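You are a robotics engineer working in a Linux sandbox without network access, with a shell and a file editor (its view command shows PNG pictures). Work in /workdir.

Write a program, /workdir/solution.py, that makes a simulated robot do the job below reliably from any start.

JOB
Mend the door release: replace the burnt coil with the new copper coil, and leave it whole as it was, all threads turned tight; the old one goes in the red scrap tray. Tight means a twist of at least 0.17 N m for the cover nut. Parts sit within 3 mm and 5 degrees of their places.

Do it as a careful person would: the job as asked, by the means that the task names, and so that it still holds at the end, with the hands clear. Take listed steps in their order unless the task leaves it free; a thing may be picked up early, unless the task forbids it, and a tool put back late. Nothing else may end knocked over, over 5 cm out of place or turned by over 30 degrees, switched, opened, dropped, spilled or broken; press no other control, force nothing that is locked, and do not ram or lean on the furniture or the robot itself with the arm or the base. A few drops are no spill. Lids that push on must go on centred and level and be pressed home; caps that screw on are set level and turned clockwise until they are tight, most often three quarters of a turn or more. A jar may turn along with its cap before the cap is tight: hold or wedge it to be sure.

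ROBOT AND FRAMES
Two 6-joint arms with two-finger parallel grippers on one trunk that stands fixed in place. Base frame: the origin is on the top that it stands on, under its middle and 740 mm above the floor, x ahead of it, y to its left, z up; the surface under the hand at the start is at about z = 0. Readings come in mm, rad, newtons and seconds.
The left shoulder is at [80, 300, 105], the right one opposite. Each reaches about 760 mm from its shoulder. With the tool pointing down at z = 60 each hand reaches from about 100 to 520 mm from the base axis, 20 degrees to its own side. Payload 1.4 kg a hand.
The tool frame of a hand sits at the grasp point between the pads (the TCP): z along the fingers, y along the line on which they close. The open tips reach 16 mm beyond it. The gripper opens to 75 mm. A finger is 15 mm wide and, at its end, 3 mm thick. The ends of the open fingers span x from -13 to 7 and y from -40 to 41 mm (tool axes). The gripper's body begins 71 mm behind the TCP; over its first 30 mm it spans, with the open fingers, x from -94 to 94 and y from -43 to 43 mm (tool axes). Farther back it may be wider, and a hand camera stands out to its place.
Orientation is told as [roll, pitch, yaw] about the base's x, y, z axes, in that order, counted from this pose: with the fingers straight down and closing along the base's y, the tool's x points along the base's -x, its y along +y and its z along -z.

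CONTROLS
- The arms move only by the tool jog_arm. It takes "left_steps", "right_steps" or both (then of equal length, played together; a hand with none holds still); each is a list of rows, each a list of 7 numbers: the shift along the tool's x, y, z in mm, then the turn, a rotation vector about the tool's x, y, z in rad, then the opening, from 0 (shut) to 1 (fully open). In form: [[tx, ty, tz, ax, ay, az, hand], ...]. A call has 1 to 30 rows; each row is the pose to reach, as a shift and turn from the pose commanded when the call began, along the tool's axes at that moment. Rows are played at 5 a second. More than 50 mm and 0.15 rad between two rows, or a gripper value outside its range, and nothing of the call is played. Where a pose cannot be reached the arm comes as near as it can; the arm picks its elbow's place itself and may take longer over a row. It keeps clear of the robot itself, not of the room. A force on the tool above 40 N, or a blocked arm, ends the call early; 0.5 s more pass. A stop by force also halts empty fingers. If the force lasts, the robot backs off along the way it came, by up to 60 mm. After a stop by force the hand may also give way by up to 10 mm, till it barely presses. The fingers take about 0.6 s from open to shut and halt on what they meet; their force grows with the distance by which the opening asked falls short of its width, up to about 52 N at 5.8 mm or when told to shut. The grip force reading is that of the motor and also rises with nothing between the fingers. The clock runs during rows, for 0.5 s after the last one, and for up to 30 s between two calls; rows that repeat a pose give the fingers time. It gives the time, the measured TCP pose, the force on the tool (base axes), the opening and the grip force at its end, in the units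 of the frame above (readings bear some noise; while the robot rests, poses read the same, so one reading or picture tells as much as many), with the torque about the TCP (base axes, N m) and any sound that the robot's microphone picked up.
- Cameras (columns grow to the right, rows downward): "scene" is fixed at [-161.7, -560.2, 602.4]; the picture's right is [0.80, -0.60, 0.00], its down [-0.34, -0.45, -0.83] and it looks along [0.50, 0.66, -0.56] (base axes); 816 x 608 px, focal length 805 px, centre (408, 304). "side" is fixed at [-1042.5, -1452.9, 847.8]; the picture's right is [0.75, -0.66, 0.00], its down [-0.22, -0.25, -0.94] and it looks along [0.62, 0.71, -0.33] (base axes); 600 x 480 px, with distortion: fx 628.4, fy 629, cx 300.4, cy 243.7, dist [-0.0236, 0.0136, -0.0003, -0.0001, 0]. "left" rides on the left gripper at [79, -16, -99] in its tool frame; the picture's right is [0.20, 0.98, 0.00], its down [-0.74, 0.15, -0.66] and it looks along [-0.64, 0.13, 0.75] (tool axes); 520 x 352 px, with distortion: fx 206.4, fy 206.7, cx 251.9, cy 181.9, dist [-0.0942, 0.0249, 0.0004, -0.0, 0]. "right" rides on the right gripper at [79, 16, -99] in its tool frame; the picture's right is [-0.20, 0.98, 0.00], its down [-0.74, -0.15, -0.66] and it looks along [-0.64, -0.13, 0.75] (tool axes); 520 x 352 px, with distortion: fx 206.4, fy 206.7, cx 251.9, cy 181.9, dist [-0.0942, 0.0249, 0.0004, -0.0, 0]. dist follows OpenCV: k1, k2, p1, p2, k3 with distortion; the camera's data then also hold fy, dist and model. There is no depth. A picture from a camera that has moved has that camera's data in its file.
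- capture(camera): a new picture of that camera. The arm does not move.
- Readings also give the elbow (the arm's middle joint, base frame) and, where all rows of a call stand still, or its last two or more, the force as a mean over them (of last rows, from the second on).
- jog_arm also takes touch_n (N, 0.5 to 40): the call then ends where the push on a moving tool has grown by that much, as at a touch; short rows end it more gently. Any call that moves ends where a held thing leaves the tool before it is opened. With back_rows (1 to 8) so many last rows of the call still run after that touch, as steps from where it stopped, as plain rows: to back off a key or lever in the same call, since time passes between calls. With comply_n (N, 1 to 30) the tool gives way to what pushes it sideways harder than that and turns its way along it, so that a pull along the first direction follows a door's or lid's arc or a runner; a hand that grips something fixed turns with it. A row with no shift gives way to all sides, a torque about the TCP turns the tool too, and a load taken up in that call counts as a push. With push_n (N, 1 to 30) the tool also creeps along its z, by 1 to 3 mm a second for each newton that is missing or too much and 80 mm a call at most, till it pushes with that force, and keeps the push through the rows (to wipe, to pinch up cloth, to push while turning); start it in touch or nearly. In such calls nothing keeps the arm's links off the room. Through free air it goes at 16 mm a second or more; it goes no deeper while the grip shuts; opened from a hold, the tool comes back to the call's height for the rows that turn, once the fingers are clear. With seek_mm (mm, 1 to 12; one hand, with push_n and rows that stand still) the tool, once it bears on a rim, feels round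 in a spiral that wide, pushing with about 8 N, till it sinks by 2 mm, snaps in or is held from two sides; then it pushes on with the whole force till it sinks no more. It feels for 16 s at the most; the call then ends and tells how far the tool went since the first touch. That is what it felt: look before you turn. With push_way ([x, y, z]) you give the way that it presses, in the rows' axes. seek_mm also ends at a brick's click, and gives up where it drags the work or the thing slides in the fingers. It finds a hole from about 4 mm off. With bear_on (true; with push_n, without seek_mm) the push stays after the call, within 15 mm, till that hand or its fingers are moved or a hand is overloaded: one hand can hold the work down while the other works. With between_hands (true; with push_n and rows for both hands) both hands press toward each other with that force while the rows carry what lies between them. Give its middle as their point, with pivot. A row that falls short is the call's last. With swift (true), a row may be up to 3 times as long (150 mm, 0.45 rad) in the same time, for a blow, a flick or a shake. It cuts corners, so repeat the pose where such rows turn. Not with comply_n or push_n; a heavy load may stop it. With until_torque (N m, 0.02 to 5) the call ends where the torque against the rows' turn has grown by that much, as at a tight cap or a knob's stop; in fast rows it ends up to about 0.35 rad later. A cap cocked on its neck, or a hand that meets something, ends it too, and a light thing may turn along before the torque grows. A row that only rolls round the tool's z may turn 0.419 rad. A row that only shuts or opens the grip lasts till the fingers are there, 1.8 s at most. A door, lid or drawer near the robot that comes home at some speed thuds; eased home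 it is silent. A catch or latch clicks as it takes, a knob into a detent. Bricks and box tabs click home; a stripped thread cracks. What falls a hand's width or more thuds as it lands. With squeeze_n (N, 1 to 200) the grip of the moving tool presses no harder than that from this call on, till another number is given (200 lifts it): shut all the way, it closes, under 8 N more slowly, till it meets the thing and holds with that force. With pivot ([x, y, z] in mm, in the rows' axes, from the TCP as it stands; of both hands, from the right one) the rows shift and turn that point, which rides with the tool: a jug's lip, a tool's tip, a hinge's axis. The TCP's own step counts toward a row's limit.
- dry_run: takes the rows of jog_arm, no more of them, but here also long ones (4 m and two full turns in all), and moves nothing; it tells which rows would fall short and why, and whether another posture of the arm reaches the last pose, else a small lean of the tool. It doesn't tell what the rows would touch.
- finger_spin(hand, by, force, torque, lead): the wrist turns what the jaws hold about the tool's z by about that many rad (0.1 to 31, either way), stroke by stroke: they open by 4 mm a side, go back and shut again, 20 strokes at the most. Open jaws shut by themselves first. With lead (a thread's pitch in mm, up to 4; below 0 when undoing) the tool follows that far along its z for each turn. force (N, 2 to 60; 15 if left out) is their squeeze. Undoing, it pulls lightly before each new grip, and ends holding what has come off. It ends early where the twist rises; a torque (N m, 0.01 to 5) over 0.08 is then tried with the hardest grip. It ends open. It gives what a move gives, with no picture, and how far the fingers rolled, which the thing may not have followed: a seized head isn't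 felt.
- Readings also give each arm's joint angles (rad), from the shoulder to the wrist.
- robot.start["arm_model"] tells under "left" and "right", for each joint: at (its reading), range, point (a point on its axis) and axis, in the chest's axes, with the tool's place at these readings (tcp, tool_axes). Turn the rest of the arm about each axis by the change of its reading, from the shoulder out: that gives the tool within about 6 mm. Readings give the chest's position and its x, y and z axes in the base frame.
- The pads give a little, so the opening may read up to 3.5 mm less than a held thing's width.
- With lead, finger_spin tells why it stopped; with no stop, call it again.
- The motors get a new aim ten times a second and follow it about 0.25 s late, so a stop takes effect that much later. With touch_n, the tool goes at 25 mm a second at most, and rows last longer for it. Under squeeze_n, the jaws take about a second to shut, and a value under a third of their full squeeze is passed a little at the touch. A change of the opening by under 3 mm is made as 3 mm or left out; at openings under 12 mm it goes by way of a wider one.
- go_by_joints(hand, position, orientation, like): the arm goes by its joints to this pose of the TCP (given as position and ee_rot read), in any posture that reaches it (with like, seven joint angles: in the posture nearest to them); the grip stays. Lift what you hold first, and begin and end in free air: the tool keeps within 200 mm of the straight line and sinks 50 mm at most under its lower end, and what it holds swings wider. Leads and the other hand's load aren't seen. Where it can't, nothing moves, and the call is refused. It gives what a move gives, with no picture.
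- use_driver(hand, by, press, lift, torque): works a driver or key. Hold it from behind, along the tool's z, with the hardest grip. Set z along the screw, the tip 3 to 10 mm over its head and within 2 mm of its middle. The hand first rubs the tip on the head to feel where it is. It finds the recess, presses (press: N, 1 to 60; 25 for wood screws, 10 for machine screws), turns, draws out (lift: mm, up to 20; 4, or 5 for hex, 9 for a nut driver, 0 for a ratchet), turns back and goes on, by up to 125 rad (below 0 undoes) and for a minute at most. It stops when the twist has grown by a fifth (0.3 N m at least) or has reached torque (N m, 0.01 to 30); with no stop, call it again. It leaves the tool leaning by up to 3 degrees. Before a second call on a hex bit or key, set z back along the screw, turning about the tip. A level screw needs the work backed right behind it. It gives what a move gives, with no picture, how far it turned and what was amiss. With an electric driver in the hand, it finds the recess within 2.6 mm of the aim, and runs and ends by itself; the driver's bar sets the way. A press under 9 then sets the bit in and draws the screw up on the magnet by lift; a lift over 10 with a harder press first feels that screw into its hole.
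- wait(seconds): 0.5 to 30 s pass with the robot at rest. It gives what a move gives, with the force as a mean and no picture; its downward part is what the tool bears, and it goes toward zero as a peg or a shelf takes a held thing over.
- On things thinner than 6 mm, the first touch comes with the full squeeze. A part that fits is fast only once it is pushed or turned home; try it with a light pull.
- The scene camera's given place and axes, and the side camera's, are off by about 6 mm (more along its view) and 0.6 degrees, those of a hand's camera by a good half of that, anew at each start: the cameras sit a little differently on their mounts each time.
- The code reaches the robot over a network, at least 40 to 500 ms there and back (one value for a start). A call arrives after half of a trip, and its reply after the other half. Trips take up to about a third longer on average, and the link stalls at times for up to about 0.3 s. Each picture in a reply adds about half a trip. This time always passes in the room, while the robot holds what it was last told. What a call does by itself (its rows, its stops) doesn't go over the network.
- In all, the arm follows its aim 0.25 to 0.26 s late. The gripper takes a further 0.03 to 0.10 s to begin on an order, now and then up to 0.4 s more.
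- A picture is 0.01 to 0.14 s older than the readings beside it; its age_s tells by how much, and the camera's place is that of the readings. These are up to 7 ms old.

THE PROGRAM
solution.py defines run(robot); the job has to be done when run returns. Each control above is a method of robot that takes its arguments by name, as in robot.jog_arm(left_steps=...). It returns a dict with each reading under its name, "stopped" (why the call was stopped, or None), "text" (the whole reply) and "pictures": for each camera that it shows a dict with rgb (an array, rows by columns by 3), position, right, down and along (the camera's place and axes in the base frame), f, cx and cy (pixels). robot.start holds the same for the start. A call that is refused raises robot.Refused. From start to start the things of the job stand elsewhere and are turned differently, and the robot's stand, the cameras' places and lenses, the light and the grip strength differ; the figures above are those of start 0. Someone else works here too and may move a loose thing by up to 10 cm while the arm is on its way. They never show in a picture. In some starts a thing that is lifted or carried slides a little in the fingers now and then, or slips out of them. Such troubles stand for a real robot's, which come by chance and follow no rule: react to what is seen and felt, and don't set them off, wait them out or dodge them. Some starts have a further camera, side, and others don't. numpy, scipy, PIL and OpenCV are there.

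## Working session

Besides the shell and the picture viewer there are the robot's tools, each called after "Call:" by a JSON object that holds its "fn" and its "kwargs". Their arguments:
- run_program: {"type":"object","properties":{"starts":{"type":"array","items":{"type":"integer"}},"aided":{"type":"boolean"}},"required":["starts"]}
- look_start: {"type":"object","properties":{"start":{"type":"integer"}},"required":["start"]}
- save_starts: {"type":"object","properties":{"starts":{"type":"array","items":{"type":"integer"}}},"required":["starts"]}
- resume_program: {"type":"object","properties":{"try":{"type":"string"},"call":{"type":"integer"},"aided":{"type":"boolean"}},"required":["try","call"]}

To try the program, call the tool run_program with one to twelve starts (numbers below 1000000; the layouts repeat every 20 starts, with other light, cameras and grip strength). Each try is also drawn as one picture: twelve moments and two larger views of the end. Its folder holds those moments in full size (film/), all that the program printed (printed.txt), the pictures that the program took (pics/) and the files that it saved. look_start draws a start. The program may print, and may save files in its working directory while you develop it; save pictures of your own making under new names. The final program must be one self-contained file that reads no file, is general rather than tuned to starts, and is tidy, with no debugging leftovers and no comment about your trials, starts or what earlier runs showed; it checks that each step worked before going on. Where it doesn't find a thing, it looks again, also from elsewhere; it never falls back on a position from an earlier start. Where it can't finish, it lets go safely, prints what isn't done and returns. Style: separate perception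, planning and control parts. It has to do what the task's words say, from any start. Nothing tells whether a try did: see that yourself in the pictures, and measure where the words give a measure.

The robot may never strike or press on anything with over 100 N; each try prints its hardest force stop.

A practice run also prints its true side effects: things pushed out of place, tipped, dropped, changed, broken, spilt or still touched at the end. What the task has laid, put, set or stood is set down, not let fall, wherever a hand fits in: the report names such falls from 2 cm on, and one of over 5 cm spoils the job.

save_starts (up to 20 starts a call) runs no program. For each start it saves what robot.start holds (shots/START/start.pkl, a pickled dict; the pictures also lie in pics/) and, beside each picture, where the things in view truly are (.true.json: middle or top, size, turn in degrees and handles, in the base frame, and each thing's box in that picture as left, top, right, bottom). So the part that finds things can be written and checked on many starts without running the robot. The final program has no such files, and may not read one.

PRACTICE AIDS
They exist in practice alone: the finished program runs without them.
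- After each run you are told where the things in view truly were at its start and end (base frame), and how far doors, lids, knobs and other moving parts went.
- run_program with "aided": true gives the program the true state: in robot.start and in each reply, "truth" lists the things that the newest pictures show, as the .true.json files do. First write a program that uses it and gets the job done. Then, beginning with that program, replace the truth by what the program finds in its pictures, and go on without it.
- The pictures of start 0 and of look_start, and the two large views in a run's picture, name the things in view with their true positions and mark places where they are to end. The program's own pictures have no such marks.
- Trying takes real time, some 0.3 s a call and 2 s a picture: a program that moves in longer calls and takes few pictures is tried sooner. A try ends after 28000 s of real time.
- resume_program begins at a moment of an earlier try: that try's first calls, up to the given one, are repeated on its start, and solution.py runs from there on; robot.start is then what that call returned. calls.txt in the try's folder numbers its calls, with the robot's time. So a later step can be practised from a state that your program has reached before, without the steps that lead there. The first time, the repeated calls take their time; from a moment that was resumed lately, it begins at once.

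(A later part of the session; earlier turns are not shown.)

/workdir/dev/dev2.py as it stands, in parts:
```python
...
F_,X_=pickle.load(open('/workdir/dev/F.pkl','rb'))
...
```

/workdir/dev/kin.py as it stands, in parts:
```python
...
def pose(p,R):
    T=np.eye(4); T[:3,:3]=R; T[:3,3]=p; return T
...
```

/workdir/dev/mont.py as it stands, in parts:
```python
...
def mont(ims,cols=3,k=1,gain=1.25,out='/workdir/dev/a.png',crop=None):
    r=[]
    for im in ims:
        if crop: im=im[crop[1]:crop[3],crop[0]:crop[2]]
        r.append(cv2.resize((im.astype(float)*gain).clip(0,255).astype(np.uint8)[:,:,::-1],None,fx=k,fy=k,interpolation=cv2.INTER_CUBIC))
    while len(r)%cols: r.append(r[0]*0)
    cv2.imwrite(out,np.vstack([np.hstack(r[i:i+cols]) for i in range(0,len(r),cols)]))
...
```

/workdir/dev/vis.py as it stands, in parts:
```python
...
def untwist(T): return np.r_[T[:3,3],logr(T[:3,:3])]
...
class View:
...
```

View /workdir/start0/pics/000_scene.png

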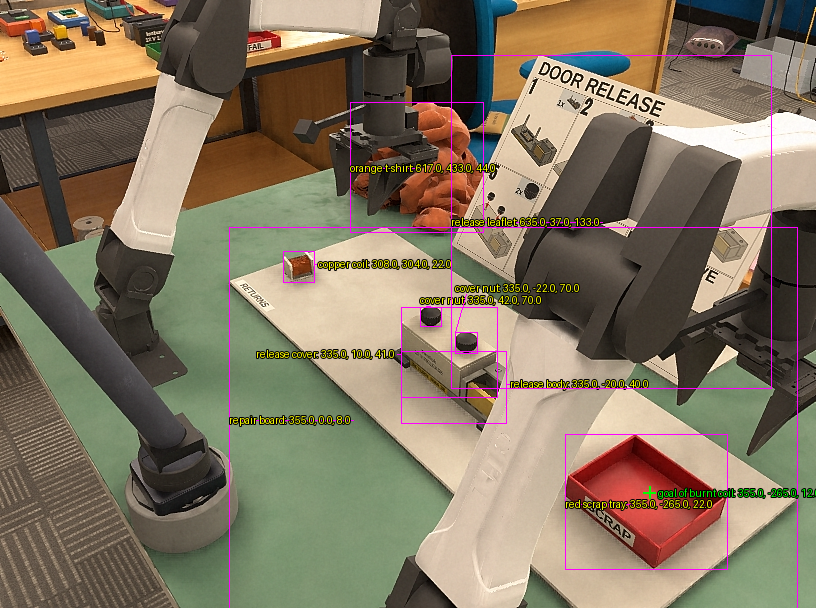

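```bash
cd /workdir; cat solution.py; cat dev/t16.py; cat dev/mont.py; python -c "
import pickle
print(pickle.load(open('dev/D3.pkl','rb')))
print(pickle.load(open('dev/F.pkl','rb')))
s=pickle.load(open('shots/0/start.pkl','rb'))
print(s.keys()); print(s['arm_model']); print({k:list(v.keys()) for k,v in s['pictures'].items()})
"; cat shots/0/pics/*scene*.true.json | head -c 3000; ls runs; ls runs/004_start3 runs/004_start3/pics
```

```text
import sys; sys.path.insert(0,'/workdir/dev')
from dev2 import *
def nut(L):
    t=max(L.truth['cover nut'],key=lambda t:t['centre'][2]); return t['centre'][2],t['yaw']
def slow(L,z,b,step,**kw):
    a=np.degrees(Rot.from_matrix(L.true()[:3,:3]@R0).as_euler('xyz'))[2]
    q=L.q+L.dq; Q=[]; P=L.q
    for y in np.arange(a-step,b,-step)[:28]:
        q=L.K.ik(L.W@TR([0,32,z],y),q); Q.append(q-L.dq+BIAS+LAG*np.sign(q-L.dq-P)*(np.abs(q-L.dq-P)>.0005)); P=q-L.dq
    d=jrows(L,Q,**kw); L.look(say=False); print('  ->',nut(L),'hand %.0f'%np.degrees(Rot.from_matrix(L.true()[:3,:3]@R0).as_euler('xyz'))[2],d['left_ft_torque'][2],d['stopped'])
def run(robot):
  try:
    L,=restore(robot,'/workdir/runs/018_start4/c0.pkl')
    z=81
    L.rows([L.C]*6,0.0,squeeze_n=200,quiet=True)
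    slow(L,z,-40,2.5,until_torque=.2)
    for t in (.2,.25,.3,.4,.5):
        L.rows([L.C]*3,0.55,quiet=True); L.move(TR([0,32,z],60)); L.look(say=False); L.move(TR([0,32,z],55)); L.rows([L.C]*6,0.0,quiet=True); print(t)
        slow(L,z,-40,2.5,until_torque=t)
    for i in range(6):
        L.rows([L.C]*3,0.55,quiet=True); turn(L,[0,32,z],-20 if i==0 else -135,60); L.look(say=False); L.move(TR([0,32,z],55)); L.rows([L.C]*6,0.0,quiet=True)
        for k in range(3): slow(L,z,-135,2.5)
  finally: 
    checkpoint('c',L); save()
import sys,json; sys.path.insert(0,'/workdir/dev')
from dev2 import *
st=pickle.load(open('/workdir/shots/0/start.pkl','rb'))
K={s:Kin(st['arm_model'][s]) for s in ('left','right')}
def need(s,p,yaw):
    k=K[s]; sh=k.pt[0]; az=np.degrees(np.arctan2(p[1]-sh[1],p[0]-sh[0])); rel=(yaw-az+180)%360-180
    q=np.array([-np.radians(az),.4,1.4,1.3,1.55,np.radians(rel)]); T=TR(p,yaw); lean=0
    for i in range(12):
        ax=k.fk(q,True)[1][3:,3]
        try: r=k.ik(pose(p,rv(-ax*lean)@T[:3,:3]),q)
        except Exception: r=None
        if r is None: return 'x'
        q=r; ex=q[3]-1.49
        if abs(q[5])>2.0: return 'r'
        if lean==0 and ex<0: return '%d'%(np.degrees(ex))
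        lean+=ex/1.5
    return '+%d'%np.degrees(lean)
print(K['left'].ax,K['left'].pt,K['left'].at)
for s in range(20):
    t={x['name']:x for x in json.load(open('/workdir/shots/%d/pics/000_scene.true.json'%s))['things'] if 'centre' in x}
    for c in ('left','right'): t.update({x['name']:x for x in json.load(open('/workdir/shots/%d/pics/000_%s.true.json'%(s,c)))['things'] if 'centre' in x})
    b=np.array(t['repair board']['centre'][:2])-[20,-10]; c=t['copper coil']; out=''
    for h,y in (('left',-90),('right',90)):
        out+=' | %s new %s %s pocket %s cover %s tray %s nutA %s %s nutB %s %s'%(h[0],need(h,[*c['centre'][:2],36],c['yaw']),need(h,[*c['centre'][:2],36],c['yaw']+180),need(h,[*b,62],y),need(h,[*b,112],y),need(h,[b[0]+20,b[1]-275,40],y/2),need(h,[b[0],b[1]+32,95],y/2),need(h,[b[0],b[1]+32,95],-y/2),need(h,[b[0],b[1]-32,95],y/2),need(h,[b[0],b[1]-32,95],-y/2))
    print(s,b,out)
import sys,pickle,numpy as np,cv2
sys.path.insert(0,'/workdir/dev')
def mont(ims,cols=3,k=1,gain=1.25,out='/workdir/dev/a.png',crop=None):
    r=[]
    for im in ims:
        if crop: im=im[crop[1]:crop[3],crop[0]:crop[2]]
        r.append(cv2.resize((im.astype(float)*gain).clip(0,255).astype(np.uint8)[:,:,::-1],None,fx=k,fy=k,interpolation=cv2.INTER_CUBIC))
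    while len(r)%cols: r.append(r[0]*0)
    cv2.imwrite(out,np.vstack([np.hstack(r[i:i+cols]) for i in range(0,len(r),cols)]))
if __name__=='__main__':
    log=pickle.load(open('/workdir/runs/%s/log.pkl'%sys.argv[1],'rb'))
    ims=[e[6]['pictures'][e[1]]['rgb'] for e in log if e[0]=='cap' and e[5] in sys.argv[2].split(',')]
    mont(ims,int(sys.argv[3]),float(sys.argv[4]),crop=eval(sys.argv[5]) if len(sys.argv)>5 else None,out=sys.argv[6] if len(sys.argv)>6 else '/workdir/dev/a.png')
{'bx0': np.float64(-114.97509713185549), 'bx1': np.float64(153.74273180101008), 'by0': -360, 'by1': 340, 'jx0': np.float64(27.017713996027148), 'jx1': np.float64(35.65618149406749), 'jz': np.float64(14.941991092434202), 'jy0': np.float64(-123.85197325047415), 'jy1': np.float64(-94.09604853500217), 'jy2': np.float64(33.83885866992334), 'jy3': np.float64(63.92966687799545), 'jyi0': np.float64(-115.50092841371652), 'jyi1': np.float64(54.73420618542259), 'jxi': np.float64(11.233906323626556), 'px': np.float64(26.853965191232195), 'py0': np.float64(-114.4053520649754), 'py1': np.float64(55.5369947725969), 'pz': np.float64(20.04990861041035), 'hy0': np.float64(-115.32825761092111), 'hy1': np.float64(-106.99555256917607), 'hy2': np.float64(-63.60617477697722), 'hy3': np.float64(-56.33747535367694), 'hx': np.float64(5.804334083423343), 'hz': np.float64(47.452996033495864), 'hz2': np.float64(46.83474806041064), 'hx0': np.float64(-26.82434233735976), 'hx1': np.float64(26.862287865660004), 'hy4': np.float64(-115.34506421105888), 'hy5': np.float64(-56.12702927045598), 'kx0': -25, 'kz': 45, 'nr': np.float64(11.943560092705418), 'nz0': np.float64(13.989720425995174), 'nz1': np.float64(22.954498924483968), 'nr2': 7.8, 'cx': np.float64(27.009996196189245), 'cy': np.float64(54.15794790448671), 'cz': np.float64(62.00328494801458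), 'ox': np.float64(-0.23723664542785744), 'oy': np.float64(-0.20119815979466235), 'oa': np.float64(0.020731518941414156), 'fx': np.float64(16.534708441695635), 'fy': np.float64(21.564652412915958), 'fxi': np.float64(13.58950935193128), 'fyi': np.float64(18.62879754672579), 'fz': np.float64(27.089434895628862), 'gx': np.float64(6.038888686383407), 'gy0': np.float64(7.013819399760481), 'gy1': np.float64(13.091490080707562), 'sr': 3, 'sy': 32, 'rx': np.float64(78.6109240735726), 'ry': np.float64(23.813860309873714), 'ra': np.float64(0.6368653451783887), 'rw': np.float64(7.778579403728903), 'rl': np.float64(41.19787524374875), 'rz': np.float64(17.086238930433353), 'rh': np.float64(3.5175658420918823), 'rhy': np.float64(32.17421644505784), 'n1x': np.float64(-74.87813176438517), 'n1y': np.float64(58.628938386036864), 'n2x': np.float64(-78.38729390926711), 'n2y': np.float64(3.024248149440754)}
({'zt': 16, 'a0': np.float64(4.772557513186335), 'b0': np.float64(-5.391878287790384), 't0': np.float64(2.321247181023056), 'z1': np.float64(11.108071599963608), 'a1': np.float64(6.289718071861439), 'b1': np.float64(-9.588544058579357), 't1': np.float64(3.0265082444071245), 'z2': np.float64(-5.463214441959576), 'a2': np.float64(5.457671767130911), 'b2': np.float64(-24.15659664641481), 't2': np.float64(5.374055881816291), 'z3': -45, 'a3': np.float64(7.191862560124256), 'b3': np.float64(-58.77728148537604), 't3': np.float64(19.280603489508515), 'e0': np.float64(0.25401375673424187), 'e1': np.float64(-0.054776983163431714), 'e2': np.float64(0.3783689572853008), 'e3': np.float64(2.7066946638352936)}, {'left': array([[ 2.02586028e-01, -7.38546036e-01, -6.43046385e-01,
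         7.88755758e+01],
       [ 9.79264448e-01,  1.52650273e-01,  1.33187967e-01,
        -1.61044950e+01],
       [-2.04239145e-04, -6.56694485e-01,  7.54156689e-01,
        -9.99183843e+01],
       [ 0.00000000e+00,  0.00000000e+00,  0.00000000e+00,
         1.00000000e+00]]), 'right': array([[-2.02851005e-01, -7.38404494e-01, -6.43125395e-01,
         7.92321287e+01],
       [ 9.79209602e-01, -1.53071566e-01, -1.33107664e-01,
         1.64347235e+01],
       [-1.56913916e-04, -6.56755586e-01,  7.54103492e-01,
        -9.88874825e+01],
       [ 0.00000000e+00,  0.00000000e+00,  0.00000000e+00,
         1.00000000e+00]])})
dict_keys(['stopped', 'text', 'time_s', 'left_position', 'left_ee_rot', 'left_contact_force', 'left_ft_torque', 'left_grip_width', 'left_grasp_force', 'left_joint angles', 'left_elbow', 'right_position', 'right_ee_rot', 'right_contact_force', 'right_ft_torque', 'right_grip_width', 'right_grasp_force', 'right_joint angles', 'right_elbow', 'chest position', 'chest axes', 'pictures', 'arm_model'])
{'left': {'at': [0.01414, 0.43267, 0.00017, 1.35228, 1.35228, 1.55195, 0.01902], 'range': [[-2.58309, 3.01942], [-1.53589, 2.05949], [0.0, 0.0], [0.03491, 3.05433], [-1.53589, 1.53589], [0.03491, 3.10669], [-2.05949, 2.05949]], 'point': [[60.0, 300.0, -40.9], [80.0, 299.7, 0.0], [80.0, 299.7, 0.0], [190.7, 298.1, 239.7], [442.8, 294.5, 246.2], [482.6, 294.0, 172.4], [443.3, 293.9, 136.9]], 'axis': [[0.0, 0.0, -1.0], [0.0142, 0.9999, 0.0], [0.0, 0.0, 0.0], [0.0142, 0.9999, 0.0], [0.0142, 0.9999, 0.0], [0.9999, -0.0142, 0.0043], [-0.004, 0.0189, 0.9998]], 'slides': [False, False, False, False, False, False, False], 'tcp': [399.8, 291.2, 5.8], 'tool_axes': [[-1.0, -0.0049, -0.0039], [-0.0048, 0.9998, -0.0189], [0.004, -0.0189, -0.9998]]}, 'right': {'at': [0.00977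, 0.4468, 0.0, 1.28823, 1.41127, 1.54846, -0.00925], 'range': [[-2.58309, 3.01942], [-1.53589, 2.05949], [0.0, 0.0], [0.03491, 3.05433], [-1.53589, 1.53589], [0.03491, 3.10669], [-2.05949, 2.05949]], 'point': [[60.0, -300.0, -40.9], [80.0, -299.8, 0.0], [80.0, -299.8, 0.0], [194.1, -298.7, 238.1], [445.6, -296.2, 257.2], [484.7, -295.8, 183.1], [445.1, -295.4, 148.0]], 'axis': [[0.0, 0.0, 1.0], [-0.0098, 1.0, 0.0], [0.0, 0.0, 0.0], [-0.0098, 1.0, 0.0], [-0.0098, 1.0, 0.0], [-0.9999, -0.0098, 0.0048], [-0.005, 0.0223, -0.9997]], 'slides': [False, False, False, False, False, False, False], 'tcp': [400.4, -293.4, 17.2], 'tool_axes': [[-0.9998, -0.019, 0.0046], [-0.0189, 0.9996, 0.0224], [-0.005, 0.0223, -0.9997]]}}
{'scene': ['position', 'right', 'down', 'along', 'f', 'cx', 'cy', 'age_s', 'rgb'], 'right': ['position', 'right', 'down', 'along', 'f', 'cx', 'cy', 'fy', 'dist', 'model', 'age_s', 'rgb'], 'left': ['position', 'right', 'down', 'along', 'f', 'cx', 'cy', 'fy', 'dist', 'model', 'age_s', 'rgb'], 'side': ['position', 'right', 'down', 'along', 'f', 'cx', 'cy', 'fy', 'dist', 'model', 'age_s', 'rgb']}
{"time_s": 0.0, "things": [{"name": "copper coil", "centre": [308.0, 304.0, 22.0], "size": [36.0, 26.0, 28.0], "yaw": 171.0, "tilt": 0, "foot_top_z": [8.0, 36.0], "box": [283, 251, 314, 282]}, {"name": "release cover", "centre": [335.0, 10.0, 41.0], "size": [108.0, 54.0, 42.0], "yaw": -90.0, "tilt": 0, "foot_top_z": [20.0, 62.0], "box": [401, 307, 497, 397]}, {"name": "cover nut", "centre": [335.0, 42.0, 70.0], "size": [23.0, 23.0, 16.0], "yaw": -90.0, "tilt": 0, "foot_top_z": [62.0, 78.0], "box": [420, 307, 441, 326]}, {"name": "cover nut", "centre": [335.0, -22.0, 70.0], "size": [23.0, 23.0, 16.0], "yaw": -90.0, "tilt": 0, "foot_top_z": [62.0, 78.0], "box": [455, 332, 477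, 353]}, {"name": "red scrap tray", "top": [355.0, -265.0, 12.0], "size": [100.0, 90.0], "yaw": -90.0}, {"name": "red scrap tray", "centre": [355.0, -265.0, 22.0], "size": [110.0, 100.0, 28.0], "yaw": -90.0, "tilt": 0, "foot_top_z": [8.0, 36.0], "box": [565, 434, 727, 569]}, {"name": "orange t-shirt", "centre": [617.0, 433.0, 44.0], "corners": [[680.0, 508.0, 62.0], [527.0, 504.0, 3.0], [552.0, 285.0, 7.0], [702.0, 332.0, 2.0]], "top_z": 144.0, "own_corners": [[523.0, 425.0, 4.0], [627.0, 452.0, 2.0], [536.0, 304.0, 12.0], [548.0, 492.0, 1.0]], "lies_open": 0.12, "neck": [727.0, 401.0, 4.0], "box": [350, 102, 483, 232]}, {"name": "yellow duster", "centre": [617.0, -422.0, 21.0], "corners": [[561.0, -332.0, 1.0], [511.0, -394.0, 15.0], [621.0, -503.0, 6.0], [702.0, -378.0, 1.0]], "top_z": 60.0, "own_corners": [[702.0, -378.0, 1.0], [663.0, -466.0, 1.0], [667.0, -451.0, 3.0], [561.0, -332.0, 1.0]], "lies_open": 0.22}, {"name": "release body", "centre": [335.0, -20.0, 40.0], "size": [170.0, 54.0, 64.0], "yaw": -90.0, "tilt": 0, "foot_top_z": [8.0, 72.0], "box": [401, 351, 506, 423]}, {"name": "repair board", "centre": [355.0, 0.0, 8.0], "size": [700.0, 270.0, 16.0], "yaw": -90.0, "tilt": 0, "foot_top_z": [0.0, 16.0], "box": [229, 227, 797, 608]}, {"name": "brown postal box", "centre": [348.0, -415.0, -193.0], "size": [183.0, 163.0, 3.0], "yaw": -90.0, "tilt": 0, "foot_top_z": [-195.0, -192.0]}, {"name": "release leaflet", "centre": [635.0, 37.0, 133.0], "size": [420.0, 193.0, 265.0], "yaw": -90.0, "tilt": 0, "foot_top_z": [0.0, 265.0], "box": [451, 55, 771, 388]}, {"name": "brown postal box back wall", "centre": [454.0, -415.0, -193.0], "moves": "turns", "axis": [0.0, -1.0, 0.0], "pivot": [430.0, -415.0, -193.0], "now": -0.0, "shut_open": [90.0, 0.0]}, {"name": "brown postal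 box lid", "centre": [555.0, -415.0, -193.0], "moves": "turns", "axis": [0.0, -1.0, 0.0], "pivot": [478.0, -415.0, -193.0], "now": 0.0, "shut_open": [90.0, 0.0]}, {"name": "brown postal box right side", "centre": [348.0, -531.0, -193.0], "moves": "turns", "axis": [-1.0, 0.0, 0.0], "pivot": [348.0, -506.0, -193.0], "now": 0.0, "shut_open": [90.0, 0.0]}, {"name": "brown postal box right back ear", "centre": [454.0, -530.0, -193.0], "handles": [[474.0, -526.0, -193.0]], "moves": "turns", "axis": [0.0, -1.0, 0.0], 002_start0
003_start4
004_start1
004_start11
004_start14
004_start24
004_start3
004_start4
004_start5
004_start7
005_start4
006_start4
007_start4
008_start4
009_start4
010_start4
011_start4
012_start4
013_start4
014_start4
015_start4
016_start4
017_start4
018_start4
019_start4
020_start4
runs/004_start3:
calls.txt
film
film.png
log.pkl
pics
printed.txt
solution.py

runs/004_start3/pics:
000_left.json
000_left.png
000_right.json
000_right.png
000_scene.json
000_scene.png
000_side.json
000_side.png
003_left.json
003_left.png
006_left.json
006_left.png
008_left.json
008_left.png
010_left.json
010_left.png
012_left.json
012_left.png
015_left.json
015_left.png
017_left.json
017_left.png
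020_left.json
020_left.png
022_left.json
022_left.png
024_left.json
024_left.png
028_left.json
028_left.png
030_left.json
030_left.png
032_left.json
032_left.png
035_left.json
035_left.png
036_scene.json
036_scene.png
042_right.json
042_right.png
044_right.json
044_right.png
047_right.json
047_right.png
049_right.json
049_right.png
051_right.json
051_right.png
054_right.json
054_right.png
056_right.json
056_right.png
058_right.json
058_right.png
060_right.json
060_right.png
063_right.json
063_right.png
066_right.json
066_right.png
069_right.json
069_right.png
071_right.json
071_right.png
073_right.json
073_right.png
074_scene.json
074_scene.png
```

```bash
cd /workdir; python - <<'E'
import sys,pickle; sys.path.insert(0,'dev')
from mont import mont
ims=[]
for r,tags in (('010_start4',['covertop','coverheld','bar']),('011_start4',['barheld','coil','coilheld','pocket']),('012_start4',['new','newheld']),('016_start4',['coverparked','coverheld']),('017_start4',['nutheld'])):
    try: log=pickle.load(open('runs/%s/log.pkl'%r,'rb'))
    except Exception as e: print(r,e); continue
    print(r,sorted({e[5] for e in log if e[0]=='cap'}))
    for t in tags:
        c=[e for e in log if e[0]=='cap' and e[5]==t]
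        if c: ims.append(c[-1][6]['pictures'][c[-1][1]]['rgb'])
mont(ims,3,1,out='dev/a.png')
E
sed -n 1,20p runs/020_start4/calls.txt; ls runs/020_start4
```

```text
010_start4 ['bar', 'coverheld', 'covertop', 'look']
011_start4 ['barheld', 'coil', 'coilheld', 'look', 'pocket']
012_start4 ['look', 'new', 'newheld', 'x']
016_start4 ['coverheld', 'coverin', 'coverparked', 'in', 'look']
017_start4 ['coverin', 'in', 'look', 'nutheld', 'nutparked']
1 2.5 s jog_arm
2 2.9 s capture
3 5.8 s jog_arm
4 6.1 s capture
5 8.5 s jog_arm
6 8.9 s capture
7 10.6 s jog_arm
8 10.9 s capture
9 13.2 s jog_arm
10 13.5 s capture
11 17.0 s jog_arm
12 20.6 s jog_arm
13 21.0 s capture
14 22.7 s jog_arm
15 23.0 s capture
16 26.3 s jog_arm
17 26.6 s capture
18 31.9 s jog_arm
19 37.6 s jog_arm
20 38.0 s capture
c.pkl
calls.txt
film
film.png
log.pkl
pics
printed.txt
solution.py
```

View /workdir/dev/a.png

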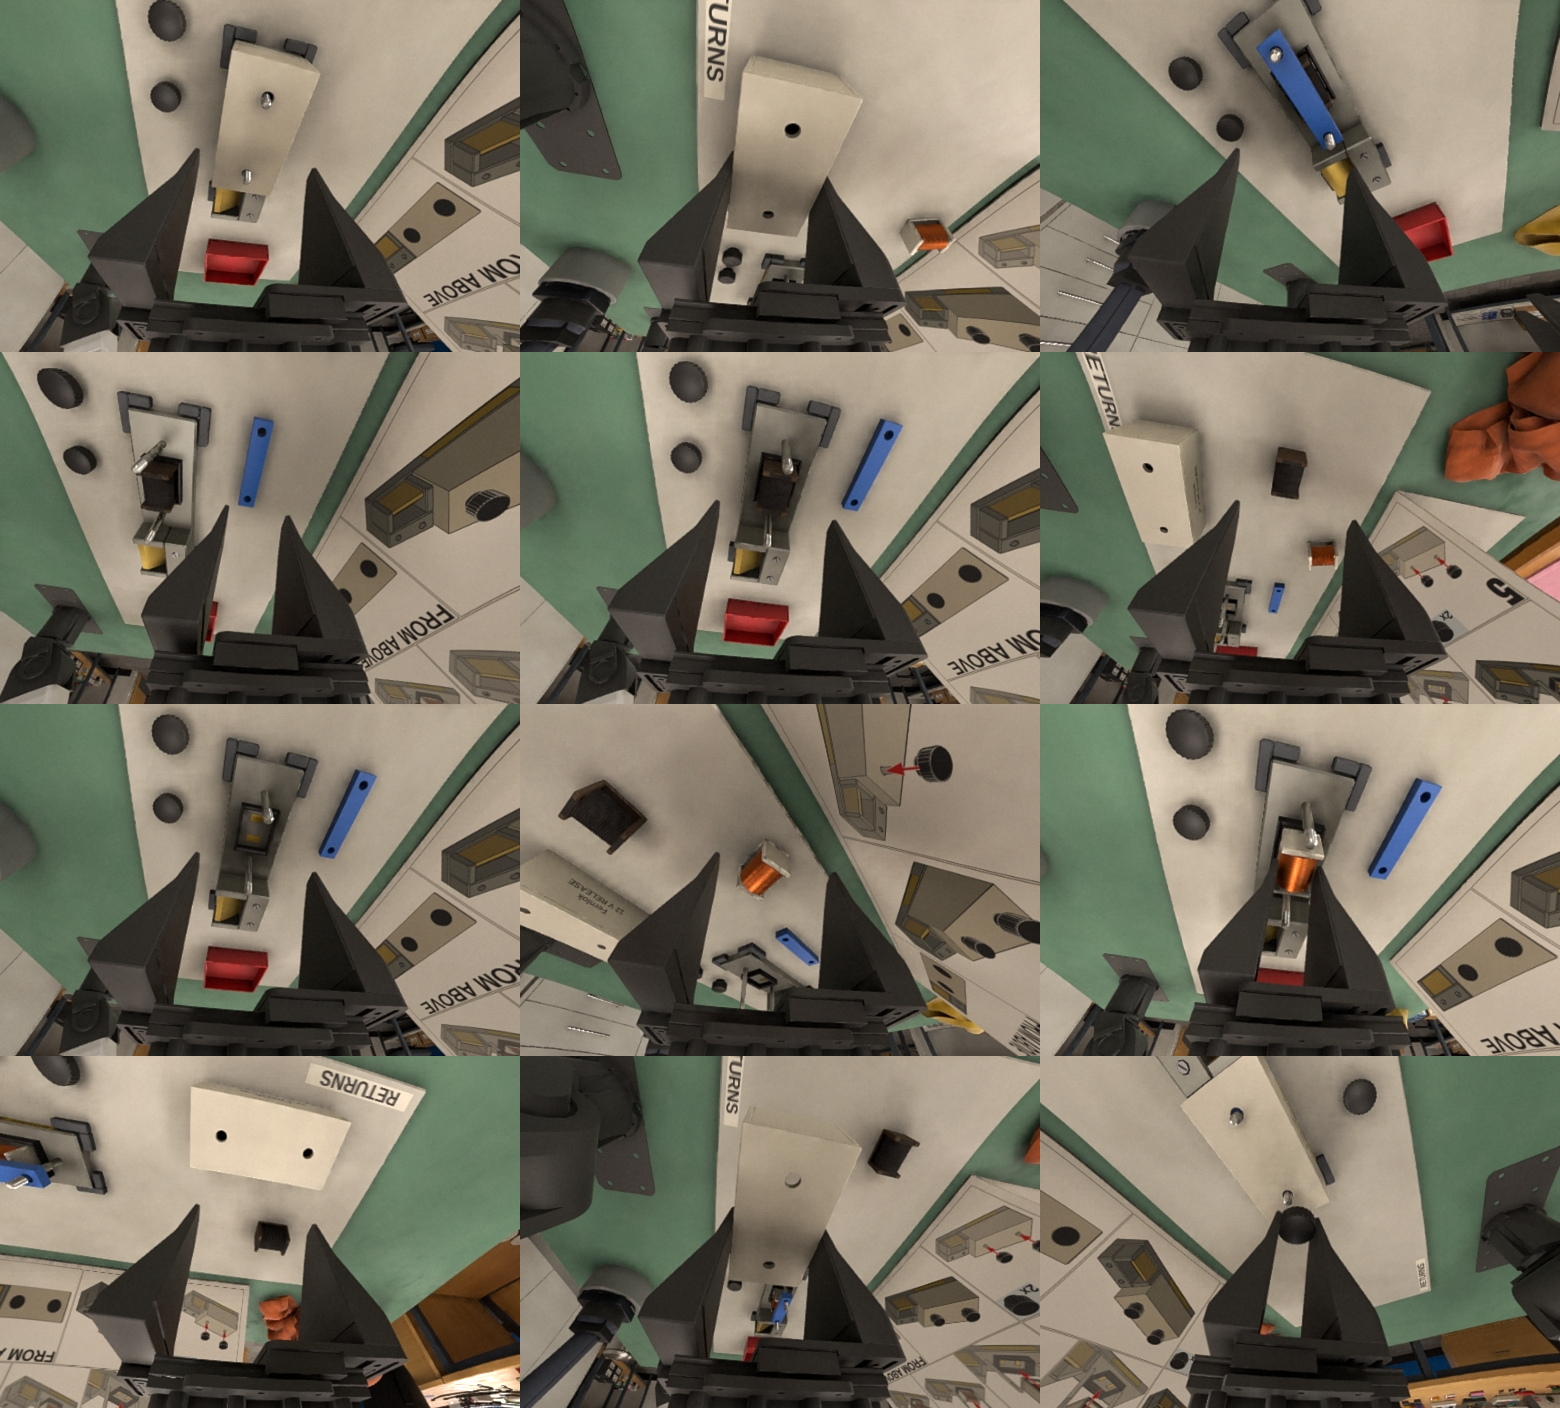

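```bash
cd /workdir; df -h . | tail -1; du -sh runs; python - <<'E'
import sys,pickle; sys.path.insert(0,'dev')
from dev2 import *
for side in ('left','right'):
    M=[]
    for s in range(20):
        st=pickle.load(open('shots/%d/start.pkl'%s,'rb'))
        T=pose(st[side+'_position'],rpy(st[side+'_ee_rot'])); X=inv(T)@View(st['pictures'][side]).read
        M.append(untwist(inv(X_[side])@X))
    print(side,np.mean(M,0),np.std(M,0))
print([ (np.round(pickle.load(open('shots/%d/start.pkl'%s,'rb'))['left_position']).tolist()) for s in range(20)])
ims=[cv2.resize(pickle.load(open('shots/%d/start.pkl'%s,'rb'))['pictures']['scene']['rgb'][:,:,::-1],None,fx=.36,fy=.36,interpolation=cv2.INTER_AREA) for s in range(20)]
cv2.imwrite('dev/a.png',np.vstack([np.hstack(ims[i:i+5]) for i in range(0,20,5)]))
E
grep -rh "dry_run\|out of reach\|fall short\|fell short" runs/*/printed.txt | head -5 | cut -c1-600
```

```text
/dev/vda        252G  2.9G   79G   4% /
1023M	runs
left [-0.0537 -0.0832 -0.022  -0.0002  0.     -0.0004] [1.0141 0.5127 0.4887 0.0012 0.001  0.0008]
right [-0.0581  0.137   0.0411  0.0001 -0.0001  0.0001] [0.3757 0.373  0.2665 0.0011 0.0008 0.0009]
[[400.0, 291.0, 111.0], [400.0, 292.0, 117.0], [400.0, 292.0, 118.0], [399.0, 292.0, 122.0], [398.0, 293.0, 115.0], [400.0, 292.0, 118.0], [396.0, 292.0, 115.0], [400.0, 292.0, 118.0], [399.0, 292.0, 116.0], [399.0, 292.0, 115.0], [399.0, 292.0, 120.0], [400.0, 292.0, 121.0], [399.0, 292.0, 105.0], [399.0, 293.0, 120.0], [399.0, 291.0, 120.0], [400.0, 292.0, 115.0], [400.0, 292.0, 115.0], [400.0, 292.0, 116.0], [400.0, 292.0, 115.0], [400.0, 292.0, 114.0]]
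left t 417.7 cmd [283.9   1.2  98.7] err [ 1.9 43.5 69.7] dq [-0.044 -0.128 -0.094  0.206  0.058  0.03 ] F [-4.3  8.3 -4.6] w 41.4 None ['left hand out of reach, approached as far as the arm can: row 2 (row 2: joint 4 at its end (1 is at the shoulder); short by 5.0 mm and 0.0 rad)', 'stops so far: 1, the hardest at 43 N']
left t 419.4 cmd [281.4  12.3  91.3] err [ 3.8 33.7 76.6] dq [-0.036 -0.112 -0.145  0.219  0.056  0.044] F [-2.6  4.1 -3.9] w 41.4 None ['left hand out of reach, approached as far as the arm can: row 1 (row 1: joint 4 at its end (1 is at the shoulder); short by 24.0 mm and 0.017 rad)', 'stops so far: 1, the hardest at 43 N']
left t 421.0 cmd [280.9  11.8  75.3] err [ 4.1 34.8 92.7] dq [-0.037 -0.128 -0.187  0.269  0.057  0.044] F [-0.4  1.7 -0.8] w 41.4 None ['left hand out of reach, approached as far as the arm can: row 1 (row 1: joint 4 at its end (1 is at the shoulder); short by 25.0 mm and 0.017 rad)', 'stops so far: 1, the hardest at 43 N']
left t 422.6 cmd [280.5  11.3  75.4] err [ 4.5 35.4 92.8] dq [-0.04  -0.126 -0.191  0.274  0.055  0.039] F [ 1.6 -0.9  0.3] w 41.4 None ['left hand out of reach, approached as far as the arm can: row 1 (row 1: joint 4 at its end (1 is at the shoulder); short by 30.0 mm and 0.017 rad)', 'stops so far: 1, the hardest at 43 N']
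left t 424.2 cmd [280.6  12.5  66.6] err [  4.3  34.5 101.7] dq [-0.037 -0.127 -0.224  0.309  0.058  0.042] F [ 1.2 -1.8 -0.1] w 41.4 None ['left hand out of reach, approached as far as the arm can: row 1 (row 1: joint 4 at its end (1 is at the shoulder); short by 31.0 mm and 0.017 rad)', 'stops so far: 1, the hardest at 43 N']
```

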